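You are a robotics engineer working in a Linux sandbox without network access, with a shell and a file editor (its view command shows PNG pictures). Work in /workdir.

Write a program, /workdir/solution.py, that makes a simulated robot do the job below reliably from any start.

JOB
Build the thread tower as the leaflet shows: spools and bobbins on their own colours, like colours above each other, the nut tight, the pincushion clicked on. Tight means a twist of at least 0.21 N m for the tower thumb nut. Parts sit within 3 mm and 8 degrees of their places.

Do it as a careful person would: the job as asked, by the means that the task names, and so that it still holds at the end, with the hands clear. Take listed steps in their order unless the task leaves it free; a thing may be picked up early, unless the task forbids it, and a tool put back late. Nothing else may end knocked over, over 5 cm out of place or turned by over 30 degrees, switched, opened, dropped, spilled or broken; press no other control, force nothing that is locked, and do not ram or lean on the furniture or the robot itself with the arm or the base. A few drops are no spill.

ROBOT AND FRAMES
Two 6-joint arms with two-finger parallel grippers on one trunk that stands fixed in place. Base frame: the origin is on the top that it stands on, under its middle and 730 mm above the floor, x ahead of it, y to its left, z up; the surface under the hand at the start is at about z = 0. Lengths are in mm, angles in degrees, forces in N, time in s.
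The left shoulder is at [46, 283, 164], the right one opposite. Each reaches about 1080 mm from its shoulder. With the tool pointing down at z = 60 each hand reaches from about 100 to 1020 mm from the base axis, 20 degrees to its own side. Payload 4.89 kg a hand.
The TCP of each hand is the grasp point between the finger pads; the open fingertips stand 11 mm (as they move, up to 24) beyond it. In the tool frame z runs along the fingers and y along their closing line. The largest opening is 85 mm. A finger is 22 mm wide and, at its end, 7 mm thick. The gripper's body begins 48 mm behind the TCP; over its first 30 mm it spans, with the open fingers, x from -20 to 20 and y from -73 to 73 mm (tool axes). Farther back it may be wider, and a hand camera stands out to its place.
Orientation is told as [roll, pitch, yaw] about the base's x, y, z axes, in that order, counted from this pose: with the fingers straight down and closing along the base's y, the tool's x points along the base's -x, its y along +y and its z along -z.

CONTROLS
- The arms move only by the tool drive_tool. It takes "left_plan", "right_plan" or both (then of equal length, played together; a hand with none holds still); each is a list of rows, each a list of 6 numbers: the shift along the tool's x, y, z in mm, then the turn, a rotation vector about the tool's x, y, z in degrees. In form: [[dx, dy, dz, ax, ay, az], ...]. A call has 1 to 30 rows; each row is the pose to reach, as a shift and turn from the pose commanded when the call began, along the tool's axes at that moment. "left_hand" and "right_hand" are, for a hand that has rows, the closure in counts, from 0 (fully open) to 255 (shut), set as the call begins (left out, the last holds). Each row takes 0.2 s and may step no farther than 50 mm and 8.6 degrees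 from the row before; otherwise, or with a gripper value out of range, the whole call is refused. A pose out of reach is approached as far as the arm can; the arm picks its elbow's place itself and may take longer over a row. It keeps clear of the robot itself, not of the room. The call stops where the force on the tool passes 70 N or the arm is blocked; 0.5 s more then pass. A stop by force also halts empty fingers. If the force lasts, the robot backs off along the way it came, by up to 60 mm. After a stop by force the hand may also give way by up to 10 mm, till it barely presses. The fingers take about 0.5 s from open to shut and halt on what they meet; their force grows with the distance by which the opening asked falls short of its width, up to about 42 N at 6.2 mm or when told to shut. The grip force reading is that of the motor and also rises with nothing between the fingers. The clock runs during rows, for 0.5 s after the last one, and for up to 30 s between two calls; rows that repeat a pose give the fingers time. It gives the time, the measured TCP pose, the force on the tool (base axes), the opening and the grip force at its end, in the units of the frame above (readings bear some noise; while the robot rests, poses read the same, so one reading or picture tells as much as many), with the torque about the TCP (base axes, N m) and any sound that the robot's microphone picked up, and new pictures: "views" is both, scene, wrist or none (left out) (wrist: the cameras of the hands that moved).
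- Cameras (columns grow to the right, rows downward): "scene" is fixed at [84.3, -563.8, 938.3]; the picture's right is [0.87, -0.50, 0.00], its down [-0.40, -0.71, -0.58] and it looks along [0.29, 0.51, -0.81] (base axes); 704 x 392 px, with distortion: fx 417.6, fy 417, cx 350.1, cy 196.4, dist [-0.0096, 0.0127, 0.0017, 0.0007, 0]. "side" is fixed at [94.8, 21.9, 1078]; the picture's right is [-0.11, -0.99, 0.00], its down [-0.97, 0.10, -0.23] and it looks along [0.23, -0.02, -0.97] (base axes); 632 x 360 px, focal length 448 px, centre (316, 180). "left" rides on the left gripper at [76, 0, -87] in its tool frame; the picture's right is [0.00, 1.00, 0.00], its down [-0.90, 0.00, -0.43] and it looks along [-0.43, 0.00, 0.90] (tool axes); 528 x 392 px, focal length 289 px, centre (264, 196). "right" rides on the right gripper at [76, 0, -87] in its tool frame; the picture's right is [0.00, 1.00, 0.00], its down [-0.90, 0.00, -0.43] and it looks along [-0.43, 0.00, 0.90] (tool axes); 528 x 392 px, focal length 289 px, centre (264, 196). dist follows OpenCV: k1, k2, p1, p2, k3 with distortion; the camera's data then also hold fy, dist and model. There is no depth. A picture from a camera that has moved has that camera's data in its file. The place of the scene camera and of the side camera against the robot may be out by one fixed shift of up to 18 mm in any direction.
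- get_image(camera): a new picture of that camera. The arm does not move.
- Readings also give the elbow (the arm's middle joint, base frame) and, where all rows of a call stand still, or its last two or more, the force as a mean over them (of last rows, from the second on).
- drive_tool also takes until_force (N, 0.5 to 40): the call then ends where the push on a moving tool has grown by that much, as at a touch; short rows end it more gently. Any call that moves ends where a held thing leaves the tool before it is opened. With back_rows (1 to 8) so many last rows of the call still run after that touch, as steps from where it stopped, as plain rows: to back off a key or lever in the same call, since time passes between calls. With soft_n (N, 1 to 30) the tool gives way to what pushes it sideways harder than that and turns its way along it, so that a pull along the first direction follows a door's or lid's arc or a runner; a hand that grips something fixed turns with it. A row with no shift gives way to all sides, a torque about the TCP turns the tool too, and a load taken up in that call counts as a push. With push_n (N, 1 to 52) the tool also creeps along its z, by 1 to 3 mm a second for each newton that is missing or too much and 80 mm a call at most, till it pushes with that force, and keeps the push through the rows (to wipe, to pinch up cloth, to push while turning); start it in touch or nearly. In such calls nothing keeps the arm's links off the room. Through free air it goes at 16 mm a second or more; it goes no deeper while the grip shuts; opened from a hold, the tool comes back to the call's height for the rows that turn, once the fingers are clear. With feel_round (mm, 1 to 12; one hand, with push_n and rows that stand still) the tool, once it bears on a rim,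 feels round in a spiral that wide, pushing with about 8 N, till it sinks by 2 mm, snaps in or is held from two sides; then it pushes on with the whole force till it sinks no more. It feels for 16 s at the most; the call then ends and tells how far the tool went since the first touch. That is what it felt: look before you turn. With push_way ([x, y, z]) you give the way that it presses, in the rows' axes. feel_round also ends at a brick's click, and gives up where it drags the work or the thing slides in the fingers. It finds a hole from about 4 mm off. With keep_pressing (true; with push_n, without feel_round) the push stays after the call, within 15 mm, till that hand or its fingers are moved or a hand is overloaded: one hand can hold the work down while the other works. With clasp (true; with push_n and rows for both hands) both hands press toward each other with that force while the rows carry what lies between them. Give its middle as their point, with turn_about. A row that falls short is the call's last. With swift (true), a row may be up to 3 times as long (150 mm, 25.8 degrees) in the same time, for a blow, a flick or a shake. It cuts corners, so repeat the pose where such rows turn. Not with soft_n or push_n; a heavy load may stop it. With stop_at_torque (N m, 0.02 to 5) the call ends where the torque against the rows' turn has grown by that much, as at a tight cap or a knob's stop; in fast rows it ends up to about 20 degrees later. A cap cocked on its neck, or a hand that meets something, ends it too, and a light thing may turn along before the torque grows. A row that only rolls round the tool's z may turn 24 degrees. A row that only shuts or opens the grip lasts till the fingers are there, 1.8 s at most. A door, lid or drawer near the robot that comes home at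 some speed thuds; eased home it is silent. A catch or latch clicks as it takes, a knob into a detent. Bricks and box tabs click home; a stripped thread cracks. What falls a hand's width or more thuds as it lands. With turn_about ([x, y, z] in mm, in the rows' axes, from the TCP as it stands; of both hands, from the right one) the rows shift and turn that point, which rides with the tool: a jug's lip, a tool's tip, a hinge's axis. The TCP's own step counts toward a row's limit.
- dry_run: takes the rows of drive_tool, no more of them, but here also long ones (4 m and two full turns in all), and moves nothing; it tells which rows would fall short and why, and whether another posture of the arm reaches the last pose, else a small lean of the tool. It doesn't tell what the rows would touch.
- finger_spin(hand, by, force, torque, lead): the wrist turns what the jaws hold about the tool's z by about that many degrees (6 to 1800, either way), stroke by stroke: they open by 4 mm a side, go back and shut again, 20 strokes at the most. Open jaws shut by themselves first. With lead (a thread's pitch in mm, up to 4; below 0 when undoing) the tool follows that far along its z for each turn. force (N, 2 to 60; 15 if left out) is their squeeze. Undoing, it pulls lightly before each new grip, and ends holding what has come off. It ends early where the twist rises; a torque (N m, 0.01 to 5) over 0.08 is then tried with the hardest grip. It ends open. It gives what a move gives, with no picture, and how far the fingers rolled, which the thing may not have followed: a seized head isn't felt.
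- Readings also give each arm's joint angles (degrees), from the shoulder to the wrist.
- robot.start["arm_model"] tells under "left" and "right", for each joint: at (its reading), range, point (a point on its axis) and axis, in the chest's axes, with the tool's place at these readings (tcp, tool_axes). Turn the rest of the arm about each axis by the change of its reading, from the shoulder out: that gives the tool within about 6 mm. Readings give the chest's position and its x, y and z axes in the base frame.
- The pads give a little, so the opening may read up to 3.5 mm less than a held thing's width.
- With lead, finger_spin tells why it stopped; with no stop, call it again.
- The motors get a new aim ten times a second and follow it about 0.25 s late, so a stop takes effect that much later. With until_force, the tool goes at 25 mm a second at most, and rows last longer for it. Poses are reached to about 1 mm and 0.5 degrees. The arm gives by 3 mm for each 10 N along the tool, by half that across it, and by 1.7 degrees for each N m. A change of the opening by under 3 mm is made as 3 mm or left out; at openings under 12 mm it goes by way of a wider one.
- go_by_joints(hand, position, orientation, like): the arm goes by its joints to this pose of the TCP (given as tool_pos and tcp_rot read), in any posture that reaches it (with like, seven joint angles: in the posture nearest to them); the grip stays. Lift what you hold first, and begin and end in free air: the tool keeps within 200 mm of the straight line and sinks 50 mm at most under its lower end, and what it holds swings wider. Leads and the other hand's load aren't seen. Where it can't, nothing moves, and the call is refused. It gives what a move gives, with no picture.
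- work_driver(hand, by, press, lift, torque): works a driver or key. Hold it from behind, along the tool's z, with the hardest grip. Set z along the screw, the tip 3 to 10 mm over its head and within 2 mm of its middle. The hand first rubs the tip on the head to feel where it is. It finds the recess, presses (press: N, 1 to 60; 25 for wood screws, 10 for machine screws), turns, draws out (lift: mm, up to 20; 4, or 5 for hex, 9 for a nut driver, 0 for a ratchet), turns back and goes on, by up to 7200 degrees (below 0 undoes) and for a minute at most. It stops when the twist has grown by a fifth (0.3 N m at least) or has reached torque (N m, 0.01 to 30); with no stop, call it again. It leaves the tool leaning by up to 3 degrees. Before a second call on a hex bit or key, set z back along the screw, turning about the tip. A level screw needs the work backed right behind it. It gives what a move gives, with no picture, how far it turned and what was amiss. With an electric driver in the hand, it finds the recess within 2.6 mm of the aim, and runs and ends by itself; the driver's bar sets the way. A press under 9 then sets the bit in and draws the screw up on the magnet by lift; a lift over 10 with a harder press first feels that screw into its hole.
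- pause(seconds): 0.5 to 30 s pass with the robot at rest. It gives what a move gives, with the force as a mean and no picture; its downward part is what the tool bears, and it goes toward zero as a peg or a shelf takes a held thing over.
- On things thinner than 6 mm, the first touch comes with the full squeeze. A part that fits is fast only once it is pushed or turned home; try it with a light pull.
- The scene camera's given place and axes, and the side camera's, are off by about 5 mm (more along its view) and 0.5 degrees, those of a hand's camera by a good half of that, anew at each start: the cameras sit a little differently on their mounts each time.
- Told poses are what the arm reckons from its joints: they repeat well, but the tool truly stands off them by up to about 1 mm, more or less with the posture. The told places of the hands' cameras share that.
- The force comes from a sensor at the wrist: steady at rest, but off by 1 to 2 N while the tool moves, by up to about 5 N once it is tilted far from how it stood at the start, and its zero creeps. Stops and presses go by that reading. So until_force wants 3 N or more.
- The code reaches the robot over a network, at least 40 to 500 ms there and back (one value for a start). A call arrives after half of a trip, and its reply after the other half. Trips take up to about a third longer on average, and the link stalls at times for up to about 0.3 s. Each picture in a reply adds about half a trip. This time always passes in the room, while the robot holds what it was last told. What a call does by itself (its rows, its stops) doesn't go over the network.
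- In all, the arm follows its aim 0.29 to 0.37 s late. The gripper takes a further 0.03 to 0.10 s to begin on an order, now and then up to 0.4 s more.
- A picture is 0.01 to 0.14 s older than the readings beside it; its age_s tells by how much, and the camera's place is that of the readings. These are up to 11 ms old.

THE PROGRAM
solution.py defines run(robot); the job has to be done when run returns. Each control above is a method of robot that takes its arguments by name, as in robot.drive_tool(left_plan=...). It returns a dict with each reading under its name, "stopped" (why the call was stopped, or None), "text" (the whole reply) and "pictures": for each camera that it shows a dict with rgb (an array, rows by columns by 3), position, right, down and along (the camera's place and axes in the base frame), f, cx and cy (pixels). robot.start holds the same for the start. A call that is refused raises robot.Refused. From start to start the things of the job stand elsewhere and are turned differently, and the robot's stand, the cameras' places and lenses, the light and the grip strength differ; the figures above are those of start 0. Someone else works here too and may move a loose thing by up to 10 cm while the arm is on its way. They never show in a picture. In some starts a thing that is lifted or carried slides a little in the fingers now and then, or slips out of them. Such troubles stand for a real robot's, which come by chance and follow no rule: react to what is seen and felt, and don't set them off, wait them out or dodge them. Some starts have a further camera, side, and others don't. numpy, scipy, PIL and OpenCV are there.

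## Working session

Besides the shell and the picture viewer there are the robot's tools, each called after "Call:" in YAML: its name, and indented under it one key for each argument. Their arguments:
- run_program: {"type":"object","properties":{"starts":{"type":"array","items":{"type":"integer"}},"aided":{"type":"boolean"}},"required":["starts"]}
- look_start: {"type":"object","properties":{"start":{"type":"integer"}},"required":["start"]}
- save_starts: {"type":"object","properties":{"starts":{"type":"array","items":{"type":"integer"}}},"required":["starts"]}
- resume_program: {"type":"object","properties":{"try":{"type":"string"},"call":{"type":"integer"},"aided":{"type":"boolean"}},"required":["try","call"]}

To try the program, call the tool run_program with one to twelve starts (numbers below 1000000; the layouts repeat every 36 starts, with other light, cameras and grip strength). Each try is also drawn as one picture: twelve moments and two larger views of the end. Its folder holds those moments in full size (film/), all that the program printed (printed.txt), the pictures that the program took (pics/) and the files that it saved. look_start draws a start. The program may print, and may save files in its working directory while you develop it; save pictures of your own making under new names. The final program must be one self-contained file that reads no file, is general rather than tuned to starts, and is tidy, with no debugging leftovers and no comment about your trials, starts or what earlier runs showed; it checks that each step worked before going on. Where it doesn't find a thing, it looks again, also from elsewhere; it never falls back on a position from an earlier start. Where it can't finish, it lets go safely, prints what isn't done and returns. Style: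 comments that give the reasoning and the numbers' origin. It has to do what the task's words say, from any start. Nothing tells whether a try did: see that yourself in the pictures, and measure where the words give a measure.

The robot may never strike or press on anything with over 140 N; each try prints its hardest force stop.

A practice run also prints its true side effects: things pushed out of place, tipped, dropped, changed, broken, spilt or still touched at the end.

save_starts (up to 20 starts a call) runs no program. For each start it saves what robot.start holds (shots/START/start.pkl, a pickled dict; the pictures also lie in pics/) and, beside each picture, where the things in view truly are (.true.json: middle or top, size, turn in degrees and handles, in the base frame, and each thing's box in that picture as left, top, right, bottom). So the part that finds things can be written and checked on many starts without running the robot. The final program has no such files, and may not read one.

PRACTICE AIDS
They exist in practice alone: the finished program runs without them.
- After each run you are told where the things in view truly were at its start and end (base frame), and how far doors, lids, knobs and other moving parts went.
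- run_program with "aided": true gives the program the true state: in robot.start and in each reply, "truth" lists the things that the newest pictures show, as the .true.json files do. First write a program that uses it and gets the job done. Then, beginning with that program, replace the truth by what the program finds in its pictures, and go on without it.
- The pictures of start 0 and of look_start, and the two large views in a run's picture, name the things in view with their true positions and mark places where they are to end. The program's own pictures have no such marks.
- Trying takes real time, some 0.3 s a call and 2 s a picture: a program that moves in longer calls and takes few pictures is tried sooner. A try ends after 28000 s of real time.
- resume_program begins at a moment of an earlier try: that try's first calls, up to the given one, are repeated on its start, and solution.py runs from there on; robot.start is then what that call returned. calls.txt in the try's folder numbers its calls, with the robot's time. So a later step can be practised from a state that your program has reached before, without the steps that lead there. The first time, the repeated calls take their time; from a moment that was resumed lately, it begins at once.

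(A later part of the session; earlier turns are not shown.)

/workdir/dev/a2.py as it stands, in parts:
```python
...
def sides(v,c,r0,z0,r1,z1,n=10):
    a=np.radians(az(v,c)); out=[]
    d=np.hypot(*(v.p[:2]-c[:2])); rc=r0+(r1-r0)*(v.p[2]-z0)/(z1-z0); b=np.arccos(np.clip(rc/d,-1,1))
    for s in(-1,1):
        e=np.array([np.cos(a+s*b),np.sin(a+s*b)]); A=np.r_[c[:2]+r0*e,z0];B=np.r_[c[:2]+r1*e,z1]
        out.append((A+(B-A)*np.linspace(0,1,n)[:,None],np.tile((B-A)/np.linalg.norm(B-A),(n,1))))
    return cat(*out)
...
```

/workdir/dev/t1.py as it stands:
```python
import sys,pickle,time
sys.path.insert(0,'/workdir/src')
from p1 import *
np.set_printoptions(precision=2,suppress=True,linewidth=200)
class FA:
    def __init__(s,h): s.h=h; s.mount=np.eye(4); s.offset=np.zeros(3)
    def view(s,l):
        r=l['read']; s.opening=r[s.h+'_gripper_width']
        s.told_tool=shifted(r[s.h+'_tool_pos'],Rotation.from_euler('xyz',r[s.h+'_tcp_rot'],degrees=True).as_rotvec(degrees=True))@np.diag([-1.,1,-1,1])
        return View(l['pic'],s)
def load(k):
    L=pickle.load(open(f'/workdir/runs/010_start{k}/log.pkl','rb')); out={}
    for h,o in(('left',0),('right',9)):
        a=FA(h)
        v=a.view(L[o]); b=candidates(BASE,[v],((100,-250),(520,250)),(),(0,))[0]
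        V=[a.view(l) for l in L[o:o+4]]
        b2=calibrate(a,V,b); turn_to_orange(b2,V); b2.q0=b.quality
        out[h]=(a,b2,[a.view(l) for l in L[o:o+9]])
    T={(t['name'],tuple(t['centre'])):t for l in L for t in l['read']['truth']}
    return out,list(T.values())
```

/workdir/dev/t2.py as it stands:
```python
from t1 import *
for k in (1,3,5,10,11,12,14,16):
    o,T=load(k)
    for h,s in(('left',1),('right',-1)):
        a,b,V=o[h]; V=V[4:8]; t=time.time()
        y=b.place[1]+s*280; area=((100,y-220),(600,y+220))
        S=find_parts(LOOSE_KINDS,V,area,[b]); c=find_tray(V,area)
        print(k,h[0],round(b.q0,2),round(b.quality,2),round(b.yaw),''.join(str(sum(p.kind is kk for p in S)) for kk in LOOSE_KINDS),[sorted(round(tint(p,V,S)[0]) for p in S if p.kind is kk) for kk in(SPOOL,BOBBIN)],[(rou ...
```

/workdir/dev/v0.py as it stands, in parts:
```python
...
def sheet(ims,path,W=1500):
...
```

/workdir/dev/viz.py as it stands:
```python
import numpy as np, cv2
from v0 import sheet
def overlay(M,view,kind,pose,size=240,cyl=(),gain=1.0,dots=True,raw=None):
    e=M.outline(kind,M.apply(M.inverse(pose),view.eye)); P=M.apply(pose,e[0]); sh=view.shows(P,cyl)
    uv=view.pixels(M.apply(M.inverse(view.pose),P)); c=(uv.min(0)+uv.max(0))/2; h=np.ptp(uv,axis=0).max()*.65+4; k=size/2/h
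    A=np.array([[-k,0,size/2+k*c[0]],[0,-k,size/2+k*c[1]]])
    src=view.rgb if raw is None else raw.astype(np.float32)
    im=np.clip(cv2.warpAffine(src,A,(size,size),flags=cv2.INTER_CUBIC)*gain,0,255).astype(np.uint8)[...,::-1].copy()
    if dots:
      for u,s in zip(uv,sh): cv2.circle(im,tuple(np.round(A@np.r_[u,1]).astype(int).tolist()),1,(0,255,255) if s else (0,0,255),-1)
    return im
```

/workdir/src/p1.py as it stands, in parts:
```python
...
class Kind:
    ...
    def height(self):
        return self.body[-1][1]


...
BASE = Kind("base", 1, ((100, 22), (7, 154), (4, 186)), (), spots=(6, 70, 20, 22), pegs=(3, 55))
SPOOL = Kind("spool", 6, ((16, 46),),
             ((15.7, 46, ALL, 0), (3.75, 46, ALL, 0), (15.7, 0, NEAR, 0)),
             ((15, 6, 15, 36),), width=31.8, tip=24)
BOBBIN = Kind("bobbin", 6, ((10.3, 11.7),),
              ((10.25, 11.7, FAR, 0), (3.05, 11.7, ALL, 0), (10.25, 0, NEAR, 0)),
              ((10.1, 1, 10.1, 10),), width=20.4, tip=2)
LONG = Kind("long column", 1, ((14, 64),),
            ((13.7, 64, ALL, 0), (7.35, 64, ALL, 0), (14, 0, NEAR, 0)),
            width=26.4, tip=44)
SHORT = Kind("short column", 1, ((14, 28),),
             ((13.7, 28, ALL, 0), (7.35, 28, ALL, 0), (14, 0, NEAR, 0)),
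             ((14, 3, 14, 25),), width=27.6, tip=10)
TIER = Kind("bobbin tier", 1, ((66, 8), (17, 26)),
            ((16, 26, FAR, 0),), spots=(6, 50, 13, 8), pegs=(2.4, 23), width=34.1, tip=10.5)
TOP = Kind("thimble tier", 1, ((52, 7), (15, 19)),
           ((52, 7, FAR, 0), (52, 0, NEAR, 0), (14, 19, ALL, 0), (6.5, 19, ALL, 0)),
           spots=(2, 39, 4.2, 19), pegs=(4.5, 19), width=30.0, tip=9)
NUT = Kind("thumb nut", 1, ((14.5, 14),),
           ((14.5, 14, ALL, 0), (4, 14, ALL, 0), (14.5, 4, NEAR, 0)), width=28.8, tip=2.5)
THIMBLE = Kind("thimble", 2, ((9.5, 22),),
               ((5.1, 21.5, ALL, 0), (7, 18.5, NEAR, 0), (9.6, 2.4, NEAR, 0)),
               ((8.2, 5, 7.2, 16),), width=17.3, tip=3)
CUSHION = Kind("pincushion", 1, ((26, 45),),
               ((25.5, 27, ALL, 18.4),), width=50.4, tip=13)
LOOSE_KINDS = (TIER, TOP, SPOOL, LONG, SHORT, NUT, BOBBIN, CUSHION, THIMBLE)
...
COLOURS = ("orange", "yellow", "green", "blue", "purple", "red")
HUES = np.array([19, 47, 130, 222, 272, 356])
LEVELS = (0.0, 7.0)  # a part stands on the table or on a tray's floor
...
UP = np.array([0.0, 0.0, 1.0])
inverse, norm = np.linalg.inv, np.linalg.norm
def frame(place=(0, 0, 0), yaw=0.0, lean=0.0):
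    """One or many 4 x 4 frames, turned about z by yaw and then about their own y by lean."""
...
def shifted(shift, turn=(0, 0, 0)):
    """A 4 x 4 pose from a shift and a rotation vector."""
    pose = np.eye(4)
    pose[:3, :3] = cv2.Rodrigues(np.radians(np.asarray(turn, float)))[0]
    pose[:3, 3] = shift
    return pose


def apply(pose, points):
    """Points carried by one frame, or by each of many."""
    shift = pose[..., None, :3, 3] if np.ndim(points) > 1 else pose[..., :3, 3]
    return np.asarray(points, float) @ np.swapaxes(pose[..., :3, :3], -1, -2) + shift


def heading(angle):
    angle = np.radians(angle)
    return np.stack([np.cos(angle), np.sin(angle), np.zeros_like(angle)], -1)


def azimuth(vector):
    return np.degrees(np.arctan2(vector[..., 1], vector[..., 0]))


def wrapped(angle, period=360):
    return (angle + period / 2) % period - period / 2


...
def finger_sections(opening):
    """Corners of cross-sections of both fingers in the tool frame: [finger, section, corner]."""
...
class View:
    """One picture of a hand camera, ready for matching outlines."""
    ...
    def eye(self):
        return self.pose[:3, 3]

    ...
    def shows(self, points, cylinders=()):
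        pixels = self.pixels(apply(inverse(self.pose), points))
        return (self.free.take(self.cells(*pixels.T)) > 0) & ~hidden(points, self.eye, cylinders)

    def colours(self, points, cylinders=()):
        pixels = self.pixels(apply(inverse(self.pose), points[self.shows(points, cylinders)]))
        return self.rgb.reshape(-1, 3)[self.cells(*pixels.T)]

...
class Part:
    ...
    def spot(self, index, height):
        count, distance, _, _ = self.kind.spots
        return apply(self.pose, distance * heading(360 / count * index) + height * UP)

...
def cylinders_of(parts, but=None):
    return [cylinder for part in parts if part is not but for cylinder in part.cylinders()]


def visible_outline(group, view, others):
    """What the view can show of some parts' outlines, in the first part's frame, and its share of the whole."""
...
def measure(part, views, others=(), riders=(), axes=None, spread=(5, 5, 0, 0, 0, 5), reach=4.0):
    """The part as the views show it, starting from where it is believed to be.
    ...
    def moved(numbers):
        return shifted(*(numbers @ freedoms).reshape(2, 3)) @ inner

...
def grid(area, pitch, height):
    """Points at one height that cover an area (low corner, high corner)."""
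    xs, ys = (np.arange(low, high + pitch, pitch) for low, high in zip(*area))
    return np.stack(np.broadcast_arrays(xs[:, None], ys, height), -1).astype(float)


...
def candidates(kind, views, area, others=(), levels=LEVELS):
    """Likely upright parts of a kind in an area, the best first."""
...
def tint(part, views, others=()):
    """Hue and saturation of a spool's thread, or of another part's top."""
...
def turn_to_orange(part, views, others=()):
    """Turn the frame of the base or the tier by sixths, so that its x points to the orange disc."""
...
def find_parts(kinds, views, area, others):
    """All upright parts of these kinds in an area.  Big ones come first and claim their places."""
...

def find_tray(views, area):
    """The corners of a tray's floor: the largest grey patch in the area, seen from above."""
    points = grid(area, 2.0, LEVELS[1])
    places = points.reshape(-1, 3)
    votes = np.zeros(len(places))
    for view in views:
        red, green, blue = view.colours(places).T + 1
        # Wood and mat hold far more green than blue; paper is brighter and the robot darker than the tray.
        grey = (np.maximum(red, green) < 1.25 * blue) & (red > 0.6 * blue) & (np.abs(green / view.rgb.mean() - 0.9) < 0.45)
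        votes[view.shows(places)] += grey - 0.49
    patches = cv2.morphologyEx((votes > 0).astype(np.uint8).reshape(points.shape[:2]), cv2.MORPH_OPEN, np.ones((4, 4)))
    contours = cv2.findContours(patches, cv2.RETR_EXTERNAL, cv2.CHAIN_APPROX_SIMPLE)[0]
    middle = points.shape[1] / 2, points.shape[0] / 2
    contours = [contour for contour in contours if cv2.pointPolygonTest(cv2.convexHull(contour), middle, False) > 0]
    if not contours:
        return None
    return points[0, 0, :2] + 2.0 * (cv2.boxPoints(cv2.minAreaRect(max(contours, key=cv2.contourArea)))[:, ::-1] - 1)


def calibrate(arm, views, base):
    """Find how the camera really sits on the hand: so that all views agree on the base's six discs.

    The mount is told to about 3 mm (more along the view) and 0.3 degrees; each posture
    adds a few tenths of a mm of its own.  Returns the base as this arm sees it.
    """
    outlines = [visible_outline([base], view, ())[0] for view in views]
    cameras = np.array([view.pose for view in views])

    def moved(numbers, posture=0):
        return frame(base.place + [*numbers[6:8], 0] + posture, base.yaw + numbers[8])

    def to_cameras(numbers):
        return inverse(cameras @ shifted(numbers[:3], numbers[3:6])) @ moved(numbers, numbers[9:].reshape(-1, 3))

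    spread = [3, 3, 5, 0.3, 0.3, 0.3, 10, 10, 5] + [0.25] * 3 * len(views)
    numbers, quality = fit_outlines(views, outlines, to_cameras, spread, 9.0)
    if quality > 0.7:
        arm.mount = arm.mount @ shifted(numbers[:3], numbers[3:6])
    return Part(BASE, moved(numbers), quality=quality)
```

```bash
cd /workdir && python3 - <<'E'
s=open('src/p1.py').read()
a=s.index('def find_tray('); b=s.index('def calibrate(')
s=s[:a]+'''def find_tray(views, area):
    """The corners of a tray's floor: the largest patch that has the grey of the area's middle."""
    points = grid(area, 2.0, LEVELS[1])
    places = points.reshape(-1, 3)
    shown = [np.flatnonzero(view.shows(places)) for view in views]
    cells = np.hstack(shown)
    ratios = np.diff(np.log(np.vstack([view.colours(places) for view in views]) + 5))  # the same in light and shade
    grey = np.median(ratios[norm(places[cells] - places.mean(0), axis=1) < 110], 0)
    votes = np.bincount(cells, (norm(ratios - grey, axis=1) < 0.14) - 0.49, len(places)).reshape(points.shape[:2])
    patches = cv2.morphologyEx((votes > 0).astype(np.uint8), cv2.MORPH_OPEN, np.ones((5, 5)))
    contours = cv2.findContours(patches, cv2.RETR_EXTERNAL, cv2.CHAIN_APPROX_SIMPLE)[0]
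    boxes = [box for box in map(cv2.minAreaRect, contours) if 200 < min(box[1]) and max(box[1]) < 330]
    return points[0, 0, :2] + 2.0 * cv2.boxPoints(boxes[0])[:, ::-1] if boxes else None


'''+s[b:]
s=s.replace("HUES = np.array([19, 47, 130, 222, 272, 356])","HUES = np.array([18, 47, 125, 223, 266, 357])")
open('src/p1.py','w').write(s)
E
cat > src/p2.py <<'E'


# ----------------------------------------------------------------- the arms
# The pose of a hand is [x, y, z, yaw, lean] of its grip point.  It leans about the line along
# which the jaws close, so the pads always stand upright; at a positive lean the camera rises.

GRIP_DEPTH = 12.0  # the grip point lies midway between the TCP and the shut fingertips
HAND_TO_TOOL = shifted(GRIP_DEPTH * UP) @ np.diag([-1.0, 1, -1, 1])
HAND_EYE = np.array([-76.0, 0, 87 + GRIP_DEPTH])
# Balls (x, y, z, radius) round the camera, the palm, the gripper's body and the wrist.
HAND_BALLS = np.array([(-80, 0, 109, 32)] + [(0, y, 80, 20) for y in (-44, -22, 0, 22, 44)]
                      + [(0, 0, z, 42) for z in (130, 165, 200)] + [(0, 0, 254, 55)], float)
OPENINGS, COUNTS = (0, 18.5, 31.2, 41.3, 52.3, 68.4, 85.2), (255, 200, 160, 130, 100, 50, 0)


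class Trouble(Exception):
    """A step went wrong in a way that a fresh look and a new try may mend."""


def hand_frame(pose):
    pose = np.asarray(pose, float)
    return frame(pose[..., :3], pose[..., 3], pose[..., 4])


def hand_pose(matrix):
    return np.r_[matrix[:3, 3], azimuth(matrix[:3, 1]) - 90, np.degrees(np.arctan2(-matrix[2, 0], matrix[2, 2]))]


def raised(pose, height):
    return pose + height * np.eye(5)[2]


def along(corners, step):
    """Poses along a chain of straight legs, at most step mm and 8 degrees apart, without the first."""
    legs = []
    for start, end in zip(corners, corners[1:]):
        count = int(np.ceil(max(norm((end - start)[:3]) / step, norm((end - start)[3:]) / 8)))
        legs.append(np.linspace(start, end, count + 1)[1:])
    return np.vstack(legs) if sum(map(len, legs)) else np.array(corners[-1:])


def placed_balls(poses, balls):
    centres = apply(hand_frame(poses), balls[:, :3])
    return np.dstack([centres, np.broadcast_to(balls[:, 3], centres.shape[:2])])


def gaps(balls, cylinders):
    """For each pose, ball and cylinder near by: the gap sideways, and the gap above the cylinder."""
    x, y, z, size = np.moveaxis(balls[..., None].astype(np.float32), 2, 0)
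    cylinders = np.array(cylinders, np.float32)
    reach = cylinders[:, 2:3] + 100
    near = ((cylinders[:, :2] > [x.min(), y.min()] - reach) & (cylinders[:, :2] < [x.max(), y.max()] + reach)).all(1)
    at_x, at_y, radius, _, top = cylinders[near].T
    return np.hypot(x - at_x, y - at_y) - size - radius, z - size - top


class Arm:
    def __init__(self, robot, side):
        self.robot, self.side = robot, side
        self.sign = 1 if side == "left" else -1
        self.shoulder = np.add(robot.start["arm_model"][side]["point"][0], robot.start["chest position"])
        self.mount = np.eye(4)     # how the camera sits, against how it is told to
        self.offset = np.zeros(3)  # from this arm's own reckoning to the frame shared by both
        self.held = None           # the part in the jaws, with its pose in the hand's frame
        self.read(robot.start)
        self.aim, self.readings = self.told_tool, 1

    def read(self, reply):
        turn = Rotation.from_euler("xyz", reply[self.side + "_tcp_rot"], degrees=True).as_rotvec(degrees=True)
        self.told_tool = shifted(reply[self.side + "_tool_pos"], turn) @ np.diag([-1.0, 1, -1, 1])
        self.opening = reply[self.side + "_gripper_width"]
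        return reply

    def hand_of(self, tool):
        return shifted(self.offset) @ tool @ inverse(HAND_TO_TOOL)

    @property
    def hand(self):
        """The frame of the hand as measured."""
        return self.hand_of(self.told_tool)

    @property
    def pose(self):
        """The pose of the hand as commanded."""
        return self.unwound(hand_pose(self.hand_of(self.aim)))

    @property
    def load(self):
        """The held part where it is now."""
        return Part(self.held.kind, self.hand @ self.held.pose, self.held.colour)

    # The lengths below are those of the robot's arm model: upper arm 425, forearm 392, wrist
    # links 133 and 100, wrist to TCP 242.  The upper arm and the wrist stand out to the inner side.

    def pan(self, poses):
        """The direction of the arm's plane, and the wrist as seen from the shoulder."""
        wrist = apply(hand_frame(poses), (242 + GRIP_DEPTH) * UP) - self.shoulder
        swing = np.degrees(np.arcsin(133.3 / np.maximum(norm(wrist[..., :2], axis=-1), 133.3)))
        return azimuth(wrist) + self.sign * swing, wrist

    def unwound(self, poses):
        """The same poses with the yaw counted within the wrist's range, so that no move crosses its end."""
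        poses, pan = np.array(poses, float), self.pan(poses)[0]
        poses[..., 3] = pan + wrapped(poses[..., 3] - pan)
        return poses

    def links(self, poses):
        """From the shoulder: the elbow, the forearm's end, and the arm's inner side."""
        pan, wrist = self.pan(poses)
        inward = heading(pan - 90 * self.sign)
        forward = np.cross(heading(pan + 90), hand_frame(poses)[:, :3, 2])
        end = wrist - 100 * forward / norm(forward, axis=1, keepdims=True) - 133.3 * inward
        span = norm(end, axis=1)
        slope = (np.arctan2(end[:, 2], (end * heading(pan)).sum(1))
                 + np.arccos(np.clip((425 ** 2 - 392 ** 2 + span ** 2) / (2 * 425 * span), -1, 1)))[:, None]
        return 425 * (np.cos(slope) * heading(pan) + np.sin(slope) * UP), end, inward

    def slack(self, poses):
        """How far (mm or degrees) each pose stays from the wrist's end, full stretch and the robot's own body."""
        elbow, end, inward = self.links(poses)
        pan, wrist = self.pan(poses)
        span = norm(end, axis=1)
        margins = [span - 152, 790 - span, norm(wrist[:, :2], axis=1) - 190, 3 * (163 - np.abs(poses[:, 3] - pan))]
        balls = placed_balls(poses, np.vstack([HAND_BALLS, [(0, y, 25, 15) for y in (-20, 20)]]))
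        trunk = -self.shoulder
        for start, way, radius in ((0 * UP, -164 * UP, 72), (0 * UP, 150 * inward, 72),
                                   (138 * inward, elbow, 72), (trunk, 1000 * UP, 35)):
            offset, way = balls[..., :3] - self.shoulder - start[..., None, :], way[..., None, :]
            share = np.clip((offset * way).sum(2) / (way * way).sum(-1), 0, 1)
            margins.append((norm(offset - share[..., None] * way, axis=2) - balls[..., 3] - radius).min(1))
        return np.min(margins, 0)

    def balls(self, poses, opening, held=None):
        """Balls that outline the fingers, the hand, the wrist and a held part, for each pose."""
        corners = finger_sections(opening)[:, :-1]
        points = np.concatenate([corners, (corners[:, :, :2] + corners[:, :, 2:]) / 2], 2).reshape(-1, 3)
        points = apply(HAND_TO_TOOL, points)
        if held:
            foot = np.vstack([share * held.kind.radius * heading(np.arange(0, 360, 20)) for share in (0.4, 1)])
            points = np.vstack([points, apply(held.pose, foot)])
        balls = placed_balls(poses, np.vstack([np.c_[points, np.zeros(len(points))], HAND_BALLS]))
        _, end, inward = self.links(poses)
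        housings = self.shoulder + np.stack([end, end + 133.3 * inward], 1)
        return np.hstack([balls, np.dstack([housings, np.full(housings.shape[:2], 60)])])

    def crowding(self, poses, opening, cylinders, held=None):
        """A cost for each pose that grows as the hand nears things or the arm its limits; endless where it can't be."""
        slack = self.slack(poses)
        cost = np.full(len(poses), np.inf)
        if (slack > 0).any():
            gap = np.maximum(*gaps(self.balls(poses[slack > 0], opening, held), cylinders)).min(1)
            squeeze = np.clip(1 - gap / 14, 0, 1) ** 2
            cost[slack > 0] = np.where((gap < 0.5).any(1), np.inf, 10 * np.sqrt((squeeze ** 2).sum(1)) + squeeze.sum(1))
        return cost + np.clip(1 - slack / 25, 0, 1) ** 2

    def rows(self, poses):
        tools = inverse(self.aim) @ shifted(-self.offset) @ hand_frame(poses) @ HAND_TO_TOOL
        return np.c_[tools[:, :3, 3], Rotation.from_matrix(tools[:, :3, :3]).as_rotvec(degrees=True)].tolist()

    def reaches(self, corners):
        """Whether the robot's own check passes a chain of poses.  Halving the legs keeps each turn unambiguous."""
        poses = [pose for start, end in zip(corners, corners[1:]) for pose in ((start + end) / 2, end)]
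        try:
            text = self.robot.dry_run(**{self.side + "_plan": self.rows(poses)})["text"]
        except self.robot.Refused as why:
            trace("dry refused", why)  # dev
            return False
        if "short" in text: trace("dry", corners[-1], text)  # dev
        return "short" not in text

    def route(self, goal, cylinders, opening=None, onward=()):
        """Corners of a clear way to the goal: up, across and down.  None if the arm has no such way.

        Close to its own base the arm has no room to turn the hand, so it may first have to swing out.
        """
        start, opening = self.pose, max(self.opening, opening or 0)
        for distance, lift in ((0, 0), (290, 0), (340, 0), (0, 90), (340, 90), (400, 90)):
            stops = [start]
            for pose in (start, goal):
                outward = pose[:2] - self.shoulder[:2]
                if norm(outward) < distance:
                    stops.append(self.unwound(np.r_[self.shoulder[:2] + outward * distance / norm(outward), pose[2:]]))
            corners = [start]
            for first, second in zip(stops, stops[1:] + [goal]):
                poses = along([first, second], 10)
                aside, above = gaps(self.balls(poses, opening, self.held), cylinders)
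                level = np.max(np.where(aside < 12, poses[:, 2, None, None] - above, 0), initial=0) + 14 + lift
                corners += [raised(pose, max(0, level - pose[2])) for pose in (corners[-1], second)]
            corners.append(goal)
            least = min(0, *self.slack(np.array([start, goal]))) - 3
            if self.slack(along(corners, 20)).min() > least and self.reaches(corners + list(onward)):
                return corners
        return None

    def drive(self, poses, opening=None, **options):
        """One call of drive_tool through these poses."""
        if opening is not None:
            options[self.side + "_hand"] = int(np.interp(opening, OPENINGS, COUNTS))
        rows = self.rows(poses)
        reply = self.read(self.robot.drive_tool(**{self.side + "_plan": rows}, **options))
        self.aim = self.aim @ shifted(rows[-1][:3], rows[-1][3:])
        # Rows count from the commanded pose, which is never told.  The tool lands up to
        # 0.6 mm beside it, so a running mean of the readings knows it better than the last one.
        miss = inverse(self.aim) @ self.told_tool
        self.readings = 1 if reply["stopped"] or "push_n" in options or norm(miss[:3, 3]) > 3 else self.readings + 1
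        share = max(0.3, 1 / self.readings)
        turn = Rotation.from_matrix(miss[:3, :3]).as_rotvec(degrees=True)
        self.aim = self.aim @ shifted(share * miss[:3, 3], share * turn)
        trace("   drive", self.side[0], poses[-1], len(rows), "miss", miss[:3, 3], "F", reply[self.side + "_contact_force"], "w", self.opening, {k: v for k, v in options.items() if k != "push_way"}, extras(reply))  # dev
        if self.held and opening is None and self.opening < self.held.kind.width - 8:
            raise Trouble(f"the {self.held.name} slipped out of the fingers")
        return reply

    def move(self, goal, step=30, **options):
        """Go straight to a pose.  Returns why the arm stopped short, if it did."""
        poses = along([self.pose, self.unwound(goal)], step)
        for piece in np.array_split(poses, int(np.ceil(len(poses) / 21))):  # under half a turn a call
            stopped = self.drive(piece, **options)["stopped"]
            if stopped:
                return stopped
        return None

    def follow(self, corners, opening=None):
        """Go along a route, coming to rest at each corner so that the lagging arm doesn't cut it."""
        for corner in corners[1:]:
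            if np.abs(corner - self.pose).max() > 0.3 or corner is corners[-1] and opening is not None:
                stopped = self.move(corner, opening=opening)
                opening = None
                if stopped or norm(self.hand[:3, 3] - corner[:3]) > 8:
                    raise Trouble(f"the {self.side} arm was held up: {stopped or 'out of reach'}")

    def go(self, goal, cylinders, opening=None):
        corners = self.route(self.unwound(goal), cylinders, opening)
        if corners is None:
            raise Trouble(f"the {self.side} arm has no clear way")
        self.follow(corners, opening)

    def jaws(self, opening):
        self.drive([self.pose], opening)

    def look(self):
        return View(self.drive([self.pose], views="wrist")["pictures"][self.side], self)

    def press(self, force, rows=2, **options):
        """Bear straight down with this force."""
        return self.drive([self.pose] * rows, push_n=force, push_way=(-self.aim[2, :3]).tolist(), **options)

    def spin(self, **options):
        reply = self.read(self.robot.finger_spin(hand=self.side, **options))
        self.aim, self.readings = self.told_tool, 1
        trace("   spin", self.pose, reply[self.side + "_ft_torque"], extras(reply))  # dev
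        return reply
E
cat > src/p3.py <<'E'


# ------------------------------------------------------------------ the job

@dataclass(frozen=True)
class Step:
    """One picture of the leaflet: which parts go where."""
    kind: Kind
    host: Kind     # the part that gives the place
    height: float  # of the seat above the host's foot
    entry: float   # of the top of the peg or rod above the seat


STEPS = (Step(SPOOL, BASE, 22, 33), Step(LONG, BASE, 22, 164), Step(TIER, BASE, 86, 100),
         Step(BOBBIN, TIER, 8, 15), Step(SHORT, BASE, 112, 74), Step(TOP, BASE, 140, 46),
         Step(NUT, BASE, 166, 20), Step(THIMBLE, TOP, 7, 12), Step(CUSHION, BASE, 177, 9))
NUT_SEAT = 159      # the nut slides to 166, where its thread takes; the rest is screwed
NUT_PITCH = 1.25    # M8
NUT_TWIST = 0.33    # N m: the 0.21 asked for, and half as much again for the sensor's error
JAW_ROOM = 13       # how much wider than a part the jaws open
LEANS = (0, 10, -10, 20, -20, 30, -30, 35, -35, 40, 45, 50)


def grips(kind, place, yaws, leans):
    """Hand poses that hold an upright part with the fingertips' lowest corner at the part's grip height."""
    slant = np.radians(np.abs(leans))
    heights = kind.tip + GRIP_DEPTH * np.cos(slant) + 11 * np.sin(slant)
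    return np.c_[place + heights[:, None] * UP, yaws, leans]


def square(centre, half):
    return centre[:2] - half, centre[:2] + half


class Job:
    def __init__(self, robot):
        self.arms = [Arm(robot, side) for side in ("left", "right")]
        self.tower = []      # the base and what is on it
        self.loose = []      # the parts that wait
        self.furniture = {}  # cylinders for the tray and what stands round it, on each arm's side
        self.middle = 0.0    # y of the line between the two trays
        self.active = None   # the arm that may be near the tower

    @property
    def base(self):
        return self.tower[0]

    def built(self, kind):
        return [part for part in self.tower if part.kind is kind]

    def obstacles(self, but=None):
        floor = [(400, 0, 2000, 0, 0)]
        return floor + cylinders_of(self.tower + self.loose, but) + sum(self.furniture.values(), [])

    def arm_for(self, place):
        return self.arms[0 if place[1] > self.middle else 1]

    # ---- looking

    def park(self, arm):
        """Out to its own side, where the hand is clear of the tower and its camera still sees it."""
        arm.go([400, 400 * arm.sign, 268, -100 * arm.sign, -15], self.obstacles(), OPENINGS[-1])

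    def use(self, arm):
        if self.active not in (None, arm):
            self.park(self.active)
        self.active = arm

    def look_at(self, arm, target, yaw, lean=0, distance=330):
        """A picture of the target from the pose nearest to the wanted one that the arm can take."""
        turns, tilts = (values.ravel() for values in np.meshgrid(np.arange(-180, 180, 15), np.arange(-20, 31, 10)))
        poses = np.c_[np.zeros((len(turns), 3)), yaw + turns, tilts]
        # 20 degrees off the fingers' direction lies the middle of what they leave free.
        sight = distance * np.array([np.sin(np.radians(20)), 0, -np.cos(np.radians(20))])
        poses[:, :3] = target - apply(hand_frame(poses), HAND_EYE + sight)
        poses, obstacles = arm.unwound(poses), self.obstacles()
        opening = None if arm.held else OPENINGS[-1]
        cost = arm.crowding(poses, opening or arm.opening, obstacles, arm.held) + np.hypot(turns, 2 * (tilts - lean)) / 30
        for index in np.argsort(cost)[:min(8, np.isfinite(cost).sum())]:
            corners = arm.route(poses[index], obstacles, opening)
            if corners:
                arm.follow(corners, opening)
                break
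        return arm.look()

    def find_base(self, arm):
        """Find the base, and use its discs as a target to calibrate this arm's camera on."""
        self.use(arm)
        guesses = [part.place for part in self.tower] + [(300, 0, 0), (260, 150, 0), (260, -150, 0), (450, 0, 0)]
        for guess in guesses:
            view = self.look_at(arm, guess, -45 * arm.sign, 0, 400)
            found = candidates(BASE, [view], square(np.array(guess), 250), levels=(0,))
            if not found or found[0].quality < 0.55:
                continue
            views = [view] + [self.look_at(arm, found[0].place + 40 * UP, yaw * arm.sign, lean)
                              for yaw, lean in ((-115, 0), (-35, -20), (45, 20))]
            base = calibrate(arm, views, found[0])
            trace("base", arm.side, base.place, base.yaw, base.quality, arm.mount[:3, 3])  # dev
            if base.quality > 0.7 and measure(base, views[-1:]).quality > 0.7:
                turn_to_orange(base, views)
                return base
        raise Trouble("the base is nowhere to be seen")

    def side_area(self, arm):
        return square(np.array([350, self.middle + 280 * arm.sign]), np.array([250, 220]))

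    def furnish(self, arm, views):
        """Note the tray's rim as an obstacle, and keep off what stands beside it: the leaflet or the basket."""
        corners = find_tray(views, self.side_area(arm))
        if corners is None:
            return
        low, high = corners.min(0), corners.max(0)
        outer = corners + 5 * np.sign(corners - corners.mean(0))
        things = [(x, y, 5, 0, 14) for start, end in zip(outer, np.roll(outer, 1, 0))
                  for x, y in np.linspace(start, end, 36, endpoint=False)]
        if arm.sign > 0:  # the basket, 90 high, begins 60 beside the left tray
            things += [(x, high[1] + 130, 70, 0, 95) for x in np.linspace(low[0] + 50, high[0] - 50, 5)]
        else:             # the leaflet leans back from the right tray's far rim by 0.63 of its height
            things += [(high[0] + 45 + 0.63 * z, y, 25, 0, z + 15)
                       for z in range(0, 270, 30) for y in np.arange(low[1] - 40, high[1] + 50, 30)]
        self.furniture[arm] = things

    def take_stock(self, views, area):
        """Replace what is known of the loose parts in an area by what these views show."""
        def covered(part):
            inside = (part.place[:2] > area[0]).all() and (part.place[:2] < area[1]).all()
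            return inside and sum(visible_outline([part], view, self.tower)[1] for view in views) > 1.2

        kinds = [kind for kind in LOOSE_KINDS if len(self.built(kind)) < kind.count]
        found = find_parts(kinds, views, area, self.tower)
        kept = [part for part in self.loose if not covered(part)
                and all(norm(part.place - other.place) > 15 for other in found)]
        self.loose = []
        for kind in kinds:
            fresh, older = ([part for part in parts if part.kind is kind] for parts in (found, kept))
            if kind.count == len(COLOURS) and fresh:
                # Each colour is there once, so the hues are shared out among those still wanted.
                wanted = [colour for colour in range(6) if all(part.colour != colour for part in self.built(kind))]
                hues = np.array([tint(part, views, found + self.tower)[0] for part in fresh])
                misfit = np.minimum(np.abs(wrapped(hues[:, None] - HUES[wanted])), 40)
                for row, column in zip(*linear_sum_assignment(misfit ** 2)):
                    fresh[row].colour = wanted[column] if misfit[row, column] < 40 else None
                fresh = [part for part in fresh if part.colour is not None]
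                older = [part for part in older if all(part.colour != other.colour for other in fresh)]
            self.loose += fresh + older
        trace("stock", [(p.name, p.place.round(1).tolist(), round(p.quality, 2)) for p in found])  # dev

    def survey(self, arm, attempt=0):
        """Look over an arm's tray and the table round it from four sides; on each attempt from other ones."""
        self.use(arm)
        y, twist = self.middle + 270 * arm.sign, (0, 30, -30)[attempt % 3]
        views = [self.look_at(arm, (x, y, 0), (yaw + twist) * arm.sign, 0, distance)
                 for x, yaw, distance in ((350, 60, 360), (280, 0, 330), (440, 0, 330), (350, -70, 360))]
        if arm not in self.furniture:
            self.furnish(arm, views)
        self.take_stock(views, self.side_area(arm))

    def search_round(self, place):
        """Look closely at the ground round a place, from three sides."""
        arm = self.arm_for(place)
        self.use(arm)
        views = [self.look_at(arm, place, yaw * arm.sign, 0, 340) for yaw in (60, -30, -120)]
        self.take_stock(views, square(place, 190))

    def waiting(self, kind):
        """The loose parts of a kind.  If none is known, look again, and ever farther afield."""
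        home = self.arms[0 if kind in (SPOOL, BOBBIN, LONG, SHORT) else 1]
        other = self.arms[home is self.arms[0]]
        searches = [(self.survey, home, 1), (self.survey, other, 1)]
        searches += [(self.search_round, np.array([x, self.middle + y * home.sign, 0.0]))
                     for x, y in ((170, 130), (480, 100), (170, -130), (560, 330), (480, -100), (330, 520))]
        searches += [(self.survey, home, 2)]
        while not any(part.kind is kind for part in self.loose):
            if not searches:
                raise LookupError(f"no {kind.name} is to be found")
            search, *where = searches.pop(0)
            search(*where)
        return [part for part in self.loose if part.kind is kind]

    def tower_in(self, view, also=()):
        """The base as this view shows it, judged by everything on it."""
        seen = measure(self.base, [view], self.tower + list(also), self.tower[1:], spread=(3, 3, 0.5, 0, 0, 2))
        trace("tower", seen.place - self.base.place, round(wrapped(seen.yaw - self.base.yaw), 2), "q %.2f shown %.2f" % (seen.quality, seen.shown))  # dev
        return seen

    def shift_tower(self, motion):
        for part in self.tower:
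            part.pose = motion @ part.pose

    def refind_tower(self, arm):
        """The tower isn't where it was: find its uppermost ring of discs again."""
        mark = (self.built(TIER) or self.tower)[0]
        views = [self.look_at(arm, self.base.place + 70 * UP, yaw * arm.sign, -10) for yaw in (-110, -20)]
        hiding = [arm.load] if arm.held else []
        found = [measure(mark, views, self.tower + hiding)]
        found += candidates(mark.kind, views, square(mark.place, 200), levels=mark.place[2:])
        best = max(found, key=lambda part: part.quality)
        trace("refind", best.place - mark.place, best.quality)  # dev
        if best.quality < 0.5:
            raise Trouble("the tower can't be made out")
        turn_to_orange(best, views)
        self.shift_tower(best.pose @ inverse(mark.pose))

    # ---- taking

    def seat_for(self, step, part):
        """The frame in which the part is to end."""
        host = self.built(step.host)[0]
        if step.kind.count == 1:
            return host.pose @ frame(step.height * UP)
        if part.colour is not None:
            return frame(host.spot(part.colour, step.height))
        free = [spot for spot in (host.spot(index, step.height) for index in range(2))
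                if all(norm(spot - other.place) > 20 for other in self.built(step.kind))]
        return frame(min(free, key=lambda spot: norm(spot - part.place)))

    def grasps(self, arm, part, seat):
        """Ways to take a part and set it on its seat, as (cost, taking pose, setting pose), the best first."""
        kind, yaws = part.kind, np.arange(0.0, 360, 5)
        obstacles, opening, ways = self.obstacles(but=part), kind.width + JAW_ROOM, []
        for lean in LEANS:
            leans = np.full(len(yaws), float(lean))
            takes = arm.unwound(grips(kind, part.place, yaws, leans))
            sets = arm.unwound(grips(kind, seat[:3, 3], yaws + azimuth(seat[:3, 0]) - part.yaw, leans))
            cost = (arm.crowding(takes, opening, obstacles)[:, None] + arm.crowding(sets, opening, obstacles)
                    + np.abs(takes[:, 3, None] - sets[:, 3]) / 300 + np.abs(takes[:, 3, None] - arm.pose[3]) / 600
                    + abs(lean) / 15)
            # A tier has to arrive turned like the base (the thimble tier: or half a turn from that).
            turn = yaws - yaws[:, None]
            cost[turn % {TIER: 360, TOP: 180}.get(kind, 5) != 0] = np.inf
            ways += [(row.min(), take, sets[row.argmin()]) for take, row in zip(takes, cost) if np.isfinite(row.min())]
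            if sum(way[0] < abs(lean) / 15 + 0.6 for way in ways) > 5:
                break  # more lean could only cost more
        return sorted(ways, key=lambda way: way[0])

    def approach(self, arm, part, seat):
        """Bring the open jaws over a part.  Returns the poses for taking and for setting it."""
        opening = part.kind.width + JAW_ROOM
        for cost, take, put in self.grasps(arm, part, seat)[:40]:
            hover = raised(take, part.kind.height - part.kind.tip + 32)
            corners = arm.route(hover, self.obstacles(), opening, onward=[take])
            if corners:
                trace("grasp", part.name, round(cost, 2), take, put)  # dev
                arm.follow(corners, opening)
                return take, put
        raise Trouble(f"there is no room to grip the {part.name}")

    def check_loose(self, view, target):
        """Measure the target afresh.  If it or a neighbour has left its place, find them again."""
        others = self.loose + self.tower
        for part in self.loose:
            if norm((part.place - target.place)[:2]) > 130:
                continue
            seen = measure(part, [view], others, reach=5.0)
            if part is target or seen.shown > 0.8 and seen.quality < 0.5: trace("hover", part.name, part is target, seen.place - part.place, round(wrapped(seen.yaw - part.yaw), 1), "q %.2f shown %.2f" % (seen.quality, seen.shown))  # dev
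            if part is target and seen.quality > 0.45:
                part.pose = seen.pose
            elif part is target or seen.shown > 0.9 and seen.quality < 0.3:
                self.search_round(part.place * [1, 1, 0])
                raise Trouble(f"the {part.name} has been moved")

    def take(self, arm, part, seat):
        """Pick a part up.  Returns the yaw at which the hand is to set it."""
        planned_at = part.place.copy()
        take, put = self.approach(arm, part, seat)
        self.check_loose(arm.look(), part)
        take[:3] += part.place - planned_at
        if norm(part.place - planned_at) > 1.5:
            arm.move(raised(take, arm.pose[2] - take[2]))
        if arm.move(take, step=5, until_force=8) and arm.pose[2] > take[2] + 3:
            raise Trouble(f"the fingers met something beside the {part.name}")
        arm.jaws(0)
        if abs(arm.opening - part.kind.width) > 4:
            raise Trouble(f"the jaws missed the {part.name}")
        hold = inverse(arm.hand) @ part.pose
        hold[1, 3] = 0  # closing, the jaws have drawn it to their middle
        arm.held = Part(part.kind, hold, part.colour)
        self.loose.remove(part)
        return put[3]

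    # ---- setting

    def check_hold(self, arm, view):
        """See whether the part has slid in the fingers, and if so, how it sits now."""
        load = arm.load
        near = measure(load, [view], axes=frame(arm.hand[:3, 3], arm.pose[3]), spread=(1, 1, 0, 0, 0, 1))
        free = measure(load, [view], axes=frame(arm.hand[:3, 3], arm.pose[3]), spread=(4, 1, 4, 0, 6, 4), reach=8.0)
        for p in (near, free): trace("hold", load.name, frame(yaw=arm.pose[3])[:3, :3].T @ (p.place - load.place), Rotation.from_matrix(p.pose[:3, :3] @ load.pose[:3, :3].T).as_rotvec(degrees=True) @ frame(yaw=arm.pose[3])[:3, :3], "q %.2f shown %.2f" % (p.quality, p.shown))  # dev
        if near.quality > 0.5:
            arm.held.pose = inverse(arm.hand) @ near.pose

    def setting_pose(self, arm, seat, yaw):
        """The hand's pose that puts the held part on the seat, with about this yaw."""
        pose = hand_pose(seat @ inverse(arm.held.pose))
        period = {TIER: 360, TOP: 180}.get(arm.held.kind, 0.1)
        turn = period * np.round((yaw - pose[3]) / period)
        return arm.unwound(hand_pose(seat @ frame(yaw=turn) @ inverse(arm.held.pose)))

    def line_up(self, arm, step, yaw):
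        """Carry the part over its peg, and see there where both are.  Returns the seat and the pose for it."""
        seat = self.seat_for(step, arm.load)
        for _ in range(3):
            arm.go(raised(self.setting_pose(arm, seat, yaw), step.entry + 14), self.obstacles())
            view = arm.look()
            self.check_hold(arm, view)
            seen = self.tower_in(view, [arm.load])
            if step.kind.spots:  # a tier hides the tower from its own hand
                seen = self.tower_in(self.arms[arm is self.arms[0]].look(), [arm.load])
            if seen.quality > 0.45 and norm(seen.place - self.base.place) < 2.5:
                goal = self.setting_pose(arm, seat, yaw)
                arm.move(raised(goal, step.entry + 6))
                return seat, goal
            before = self.base.pose
            self.refind_tower(arm)
            seat = self.base.pose @ inverse(before) @ seat
        raise Trouble("the tower doesn't stay where it is seen")

    def thread(self, arm, step, goal):
        """Lower the part over its peg until it bears on its seat.  Where it meets a rim, feel for the hole."""
        for _ in range(5):
            arm.move(raised(goal, -3), step=4, until_force=4)
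            trace("thread", arm.hand[2, 3] - goal[2])  # dev
            if arm.hand[2, 3] < goal[2] + 3:
                return
            arm.press(8, feel_round=4)
            trace("felt", arm.pose - goal)  # dev
            goal = raised(arm.pose, goal[2] - arm.pose[2])
        raise Trouble(f"the {arm.held.name} doesn't go on")

    def click_on(self, arm, goal):
        """Press the pincushion on the stud, a little harder each time, until it snaps home and stands a pull."""
        arm.move(raised(goal, -3), step=3, until_force=4)
        trace("touch", arm.hand[2, 3] - goal[2])  # dev
        for force in (8, 14, 20, 28, 36, 44, 52):
            if "heard" in arm.press(force, rows=5):
                break
        trace("pressed", force, arm.hand[2, 3] - goal[2])  # dev
        if not arm.move(raised(goal, 6), step=1, until_force=force + 3):
            raise Trouble("the pincushion hasn't clicked on")

    def let_go(self, arm):
        """Open the jaws and draw them up, clear of the part."""
        kind, arm.held = arm.held.kind, None
        arm.jaws(kind.width + JAW_ROOM)
        arm.move(raised(arm.pose, kind.height - kind.tip + 32), step=15)

    def check_seat(self, arm, part):
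        """See that a part sits where it should; a tier's own turn is noted, since it has play on the rod."""
        views = [arm.look()]
        if part.kind.spots:
            views = [self.look_at(arm, part.place, yaw * arm.sign, 0, 250) for yaw in (0, -90)]
        seen = measure(part, views, self.tower, spread=(0.5, 0.5, 3, 0, 0, 4))
        trace("seat", part.name, seen.place - part.place, round(wrapped(seen.yaw - part.yaw), 2), "q %.2f shown %.2f" % (seen.quality, seen.shown))  # dev
        if part.kind.spots:
            part.pose = frame(part.place, seen.yaw)

    def fit(self, step):
        """Fetch one part of a step and set it on the tower."""
        part = max(self.waiting(step.kind), key=lambda part: part.quality if step.kind is THIMBLE else -abs(part.place[1] - self.middle))
        arm = self.arm_for(part.place)
        self.use(arm)
        yaw = self.take(arm, part, self.seat_for(step, part))
        seat, goal = self.line_up(arm, step, yaw)
        if step.kind is CUSHION:
            self.click_on(arm, goal)
        else:
            self.thread(arm, step, goal)
        part = Part(part.kind, frame(seat[:3, 3], arm.load.yaw), part.colour)
        self.let_go(arm)
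        self.tower.append(part)
        self.check_seat(arm, part)

    def tighten(self):
        """Screw the nut down with the upright hand until the twist is reached."""
        nut, arm = self.built(NUT)[0], self.active
        grip = grips(NUT, nut.place, [0.0], np.zeros(1))[0]
        grip[3] = arm.pan(grip)[0] + 60
        arm.go(raised(grip, 40), self.obstacles(), NUT.width + JAW_ROOM)
        arm.move(grip, step=5, until_force=8)
        for _ in range(6):
            stopped = arm.spin(by=1800, lead=NUT_PITCH, torque=NUT_TWIST)["stopped"]
            if stopped:
                break
        trace("nut", arm.hand[2, 3] - grip[2], stopped)  # dev
        arm.move(raised(arm.pose, 45), step=15)
        nut.pose = self.base.pose @ frame(NUT_SEAT * UP)
        self.check_seat(arm, nut)
        self.check_seat(arm, self.built(TOP)[0])

    def recover(self):
        """After trouble: get the hand free, and look at what lies under it."""
        arm = self.active
        arm.held = None
        arm.jaws(min(arm.opening + JAW_ROOM, OPENINGS[-1]))
        place = arm.pose[:3] * [1, 1, 0]
        self.search_round(place)

    def build(self):
        left, right = self.arms
        self.park(left)
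        self.tower = [self.find_base(right)]
        self.middle = self.base.place[1]
        self.survey(right)
        base = self.find_base(left)
        # The arms' reckonings differ by a mm or two; more than that means that the base was moved.
        if norm(base.place - self.base.place) < 5:
            left.offset = self.base.place - base.place
        else:
            self.tower = [base]
        self.survey(left)
        for step in STEPS:
            troubles = 0
            while len(self.built(step.kind)) < step.kind.count:
                try:
                    self.fit(step)
                except Trouble as trouble:
                    print(f"Trying again: {trouble}.")
                    trace("TROUBLE", trouble)  # dev
                    troubles += 1
                    if troubles > 3:
                        raise
                    if "moved" not in str(trouble):
                        self.recover()
            if step.kind is NUT:
                self.tighten()
        self.park(self.active)


def run(robot):
    job = Job(robot)
    try:
        job.build()
        print("The thread tower is built.")
    except (Trouble, LookupError) as trouble:
        print(f"Not finished: {trouble}.")
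E
cat > dev/tail.py <<'E'


# ---- dev harness
import pickle as _pk, traceback as _tb, time as _tm
np.set_printoptions(precision=2, suppress=True, linewidth=250)
_T=[0.0]; _LOG=[]; _OUT=[]
def trace(*a):
    _OUT.append('%6.1f #%d '%(_T[0],len(_LOG)-1)+' '.join(str(round(float(x),2)) if isinstance(x,float) else str(x) for x in a))
def extras(r): return [l for l in r['text'].split('\n') if not l.startswith(('left','right','chest','time','head'))]
class _Rec:
    def __init__(s,r): s.r=r; s.start=r.start; s.Refused=r.Refused; _LOG.append(('start',{},{k:v for k,v in r.start.items() if k!='pictures'}))
    def __getattr__(s,n):
        def f(**k):
            try: o=getattr(s.r,n)(**k)
            except s.r.Refused as e: _LOG.append((n,k,str(e))); raise
            _LOG.append((n,k,{a:b for a,b in o.items() if a!='truth' or o.get('pictures')})); _T[0]=o.get('time',_T[0]); return o
        return f
_run=run
def run(robot):
    t=_tm.process_time()
    try: _run(_Rec(robot))
    except Exception: trace('CRASH',_tb.format_exc()); print(_tb.format_exc())
    trace('cpu',_tm.process_time()-t)
    open('trace.txt','w').write('\n'.join(_OUT)+'\n'); _pk.dump(_LOG,open('log.pkl','wb'))
E
cat > dev/build.sh <<'E'
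#!/bin/bash
cd /workdir
if [ "$1" = final ]; then cat src/p1.py src/p2.py src/p3.py | grep -v '# dev$' > solution.py
else cat src/p1.py src/p2.py src/p3.py $1 dev/tail.py > solution.py; fi
python3 -c "import ast;ast.parse(open('solution.py').read())"; wc -l solution.py
E
chmod +x dev/build.sh; dev/build.sh; cd dev; python3 t2.py | cut -c1-30,100-; df -h /workdir | tail -1
```

```text
1228 solution.py
/dev/vda        252G  1.8G   80G   3% /Traceback (most recent call last):
  File "/workdir/dev/t2.py", line 8, in <module>
    print(k,h[0],round(b.q0,2),round(b.quality,2),round(b.yaw),''.join(str(sum(p.kind is kk for p in S)) for kk in LOOSE_KINDS),[sorted(round(tint(p,V,S)[0]) for p in S if p.kind is kk) for kk in(SPOOL,BOBBIN)],[(round(p.quality,2),round(tint(p,V,S)[1],2)) for p in S if p.kind is THIMBLE],c.min(0).round(),c.max(0).round(),norm(np.diff(c,axis=0),axis=1)[:2].round(),round(time.time()-t,1))
                                                                                                                                                                                                                                                                                                  ^^^^^
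AttributeError: 'NoneType' object has no attribute 'min'
```

```bash
cd /workdir/dev && cat > t8.py <<'E'
from t1 import *
from viz import *
ims=[]
for k in (1,3,5,10,11,12,14,16):
    o,T=load(k)
    for h,s in(('left',1),('right',-1)):
        a,b,V=o[h]; views=V[4:8]
        y=b.place[1]+s*280; area=((100,y-220),(600,y+220))
        points = grid(area, 2.0, LEVELS[1]); places = points.reshape(-1, 3)
        shown = [np.flatnonzero(view.shows(places)) for view in views]; cells = np.hstack(shown)
        ratios = np.diff(np.log(np.vstack([view.colours(places) for view in views]) + 5))
        grey = np.median(ratios[norm(places[cells] - places.mean(0), axis=1) < 110], 0)
        votes = np.bincount(cells, (norm(ratios - grey, axis=1) < 0.14) - 0.49, len(places)).reshape(points.shape[:2])
        ims.append(np.dstack([np.clip(128+60*votes,0,255).astype(np.uint8)]*3)); print(k,h,grey,find_tray(views,area) is not None,end='; ')
sheet(ims,'../tmp/a.png',W=1510)
E
python3 t8.py
```

```text
1 left [-0.01  0.01] False; 1 right [-0.05 -0.  ] False; 3 left [-0.01  0.03] False; 3 right [0.06 0.04] False; 5 left [0.02 0.03] False; 5 right [-0.02  0.02] False; 10 left [-0.02 -0.01] False; 10 right [-0.01 -0.01] False; 11 left [-0.01  0.06] False; 11 right [0.03 0.08] False; 12 left [0.01 0.02] False; 12 right [0. 0.] False; 14 left [0.04 0.03] False; 14 right [0.02 0.04] False; 16 left [0.09 0.11] False; 16 right [0.07 0.12] False; 
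```

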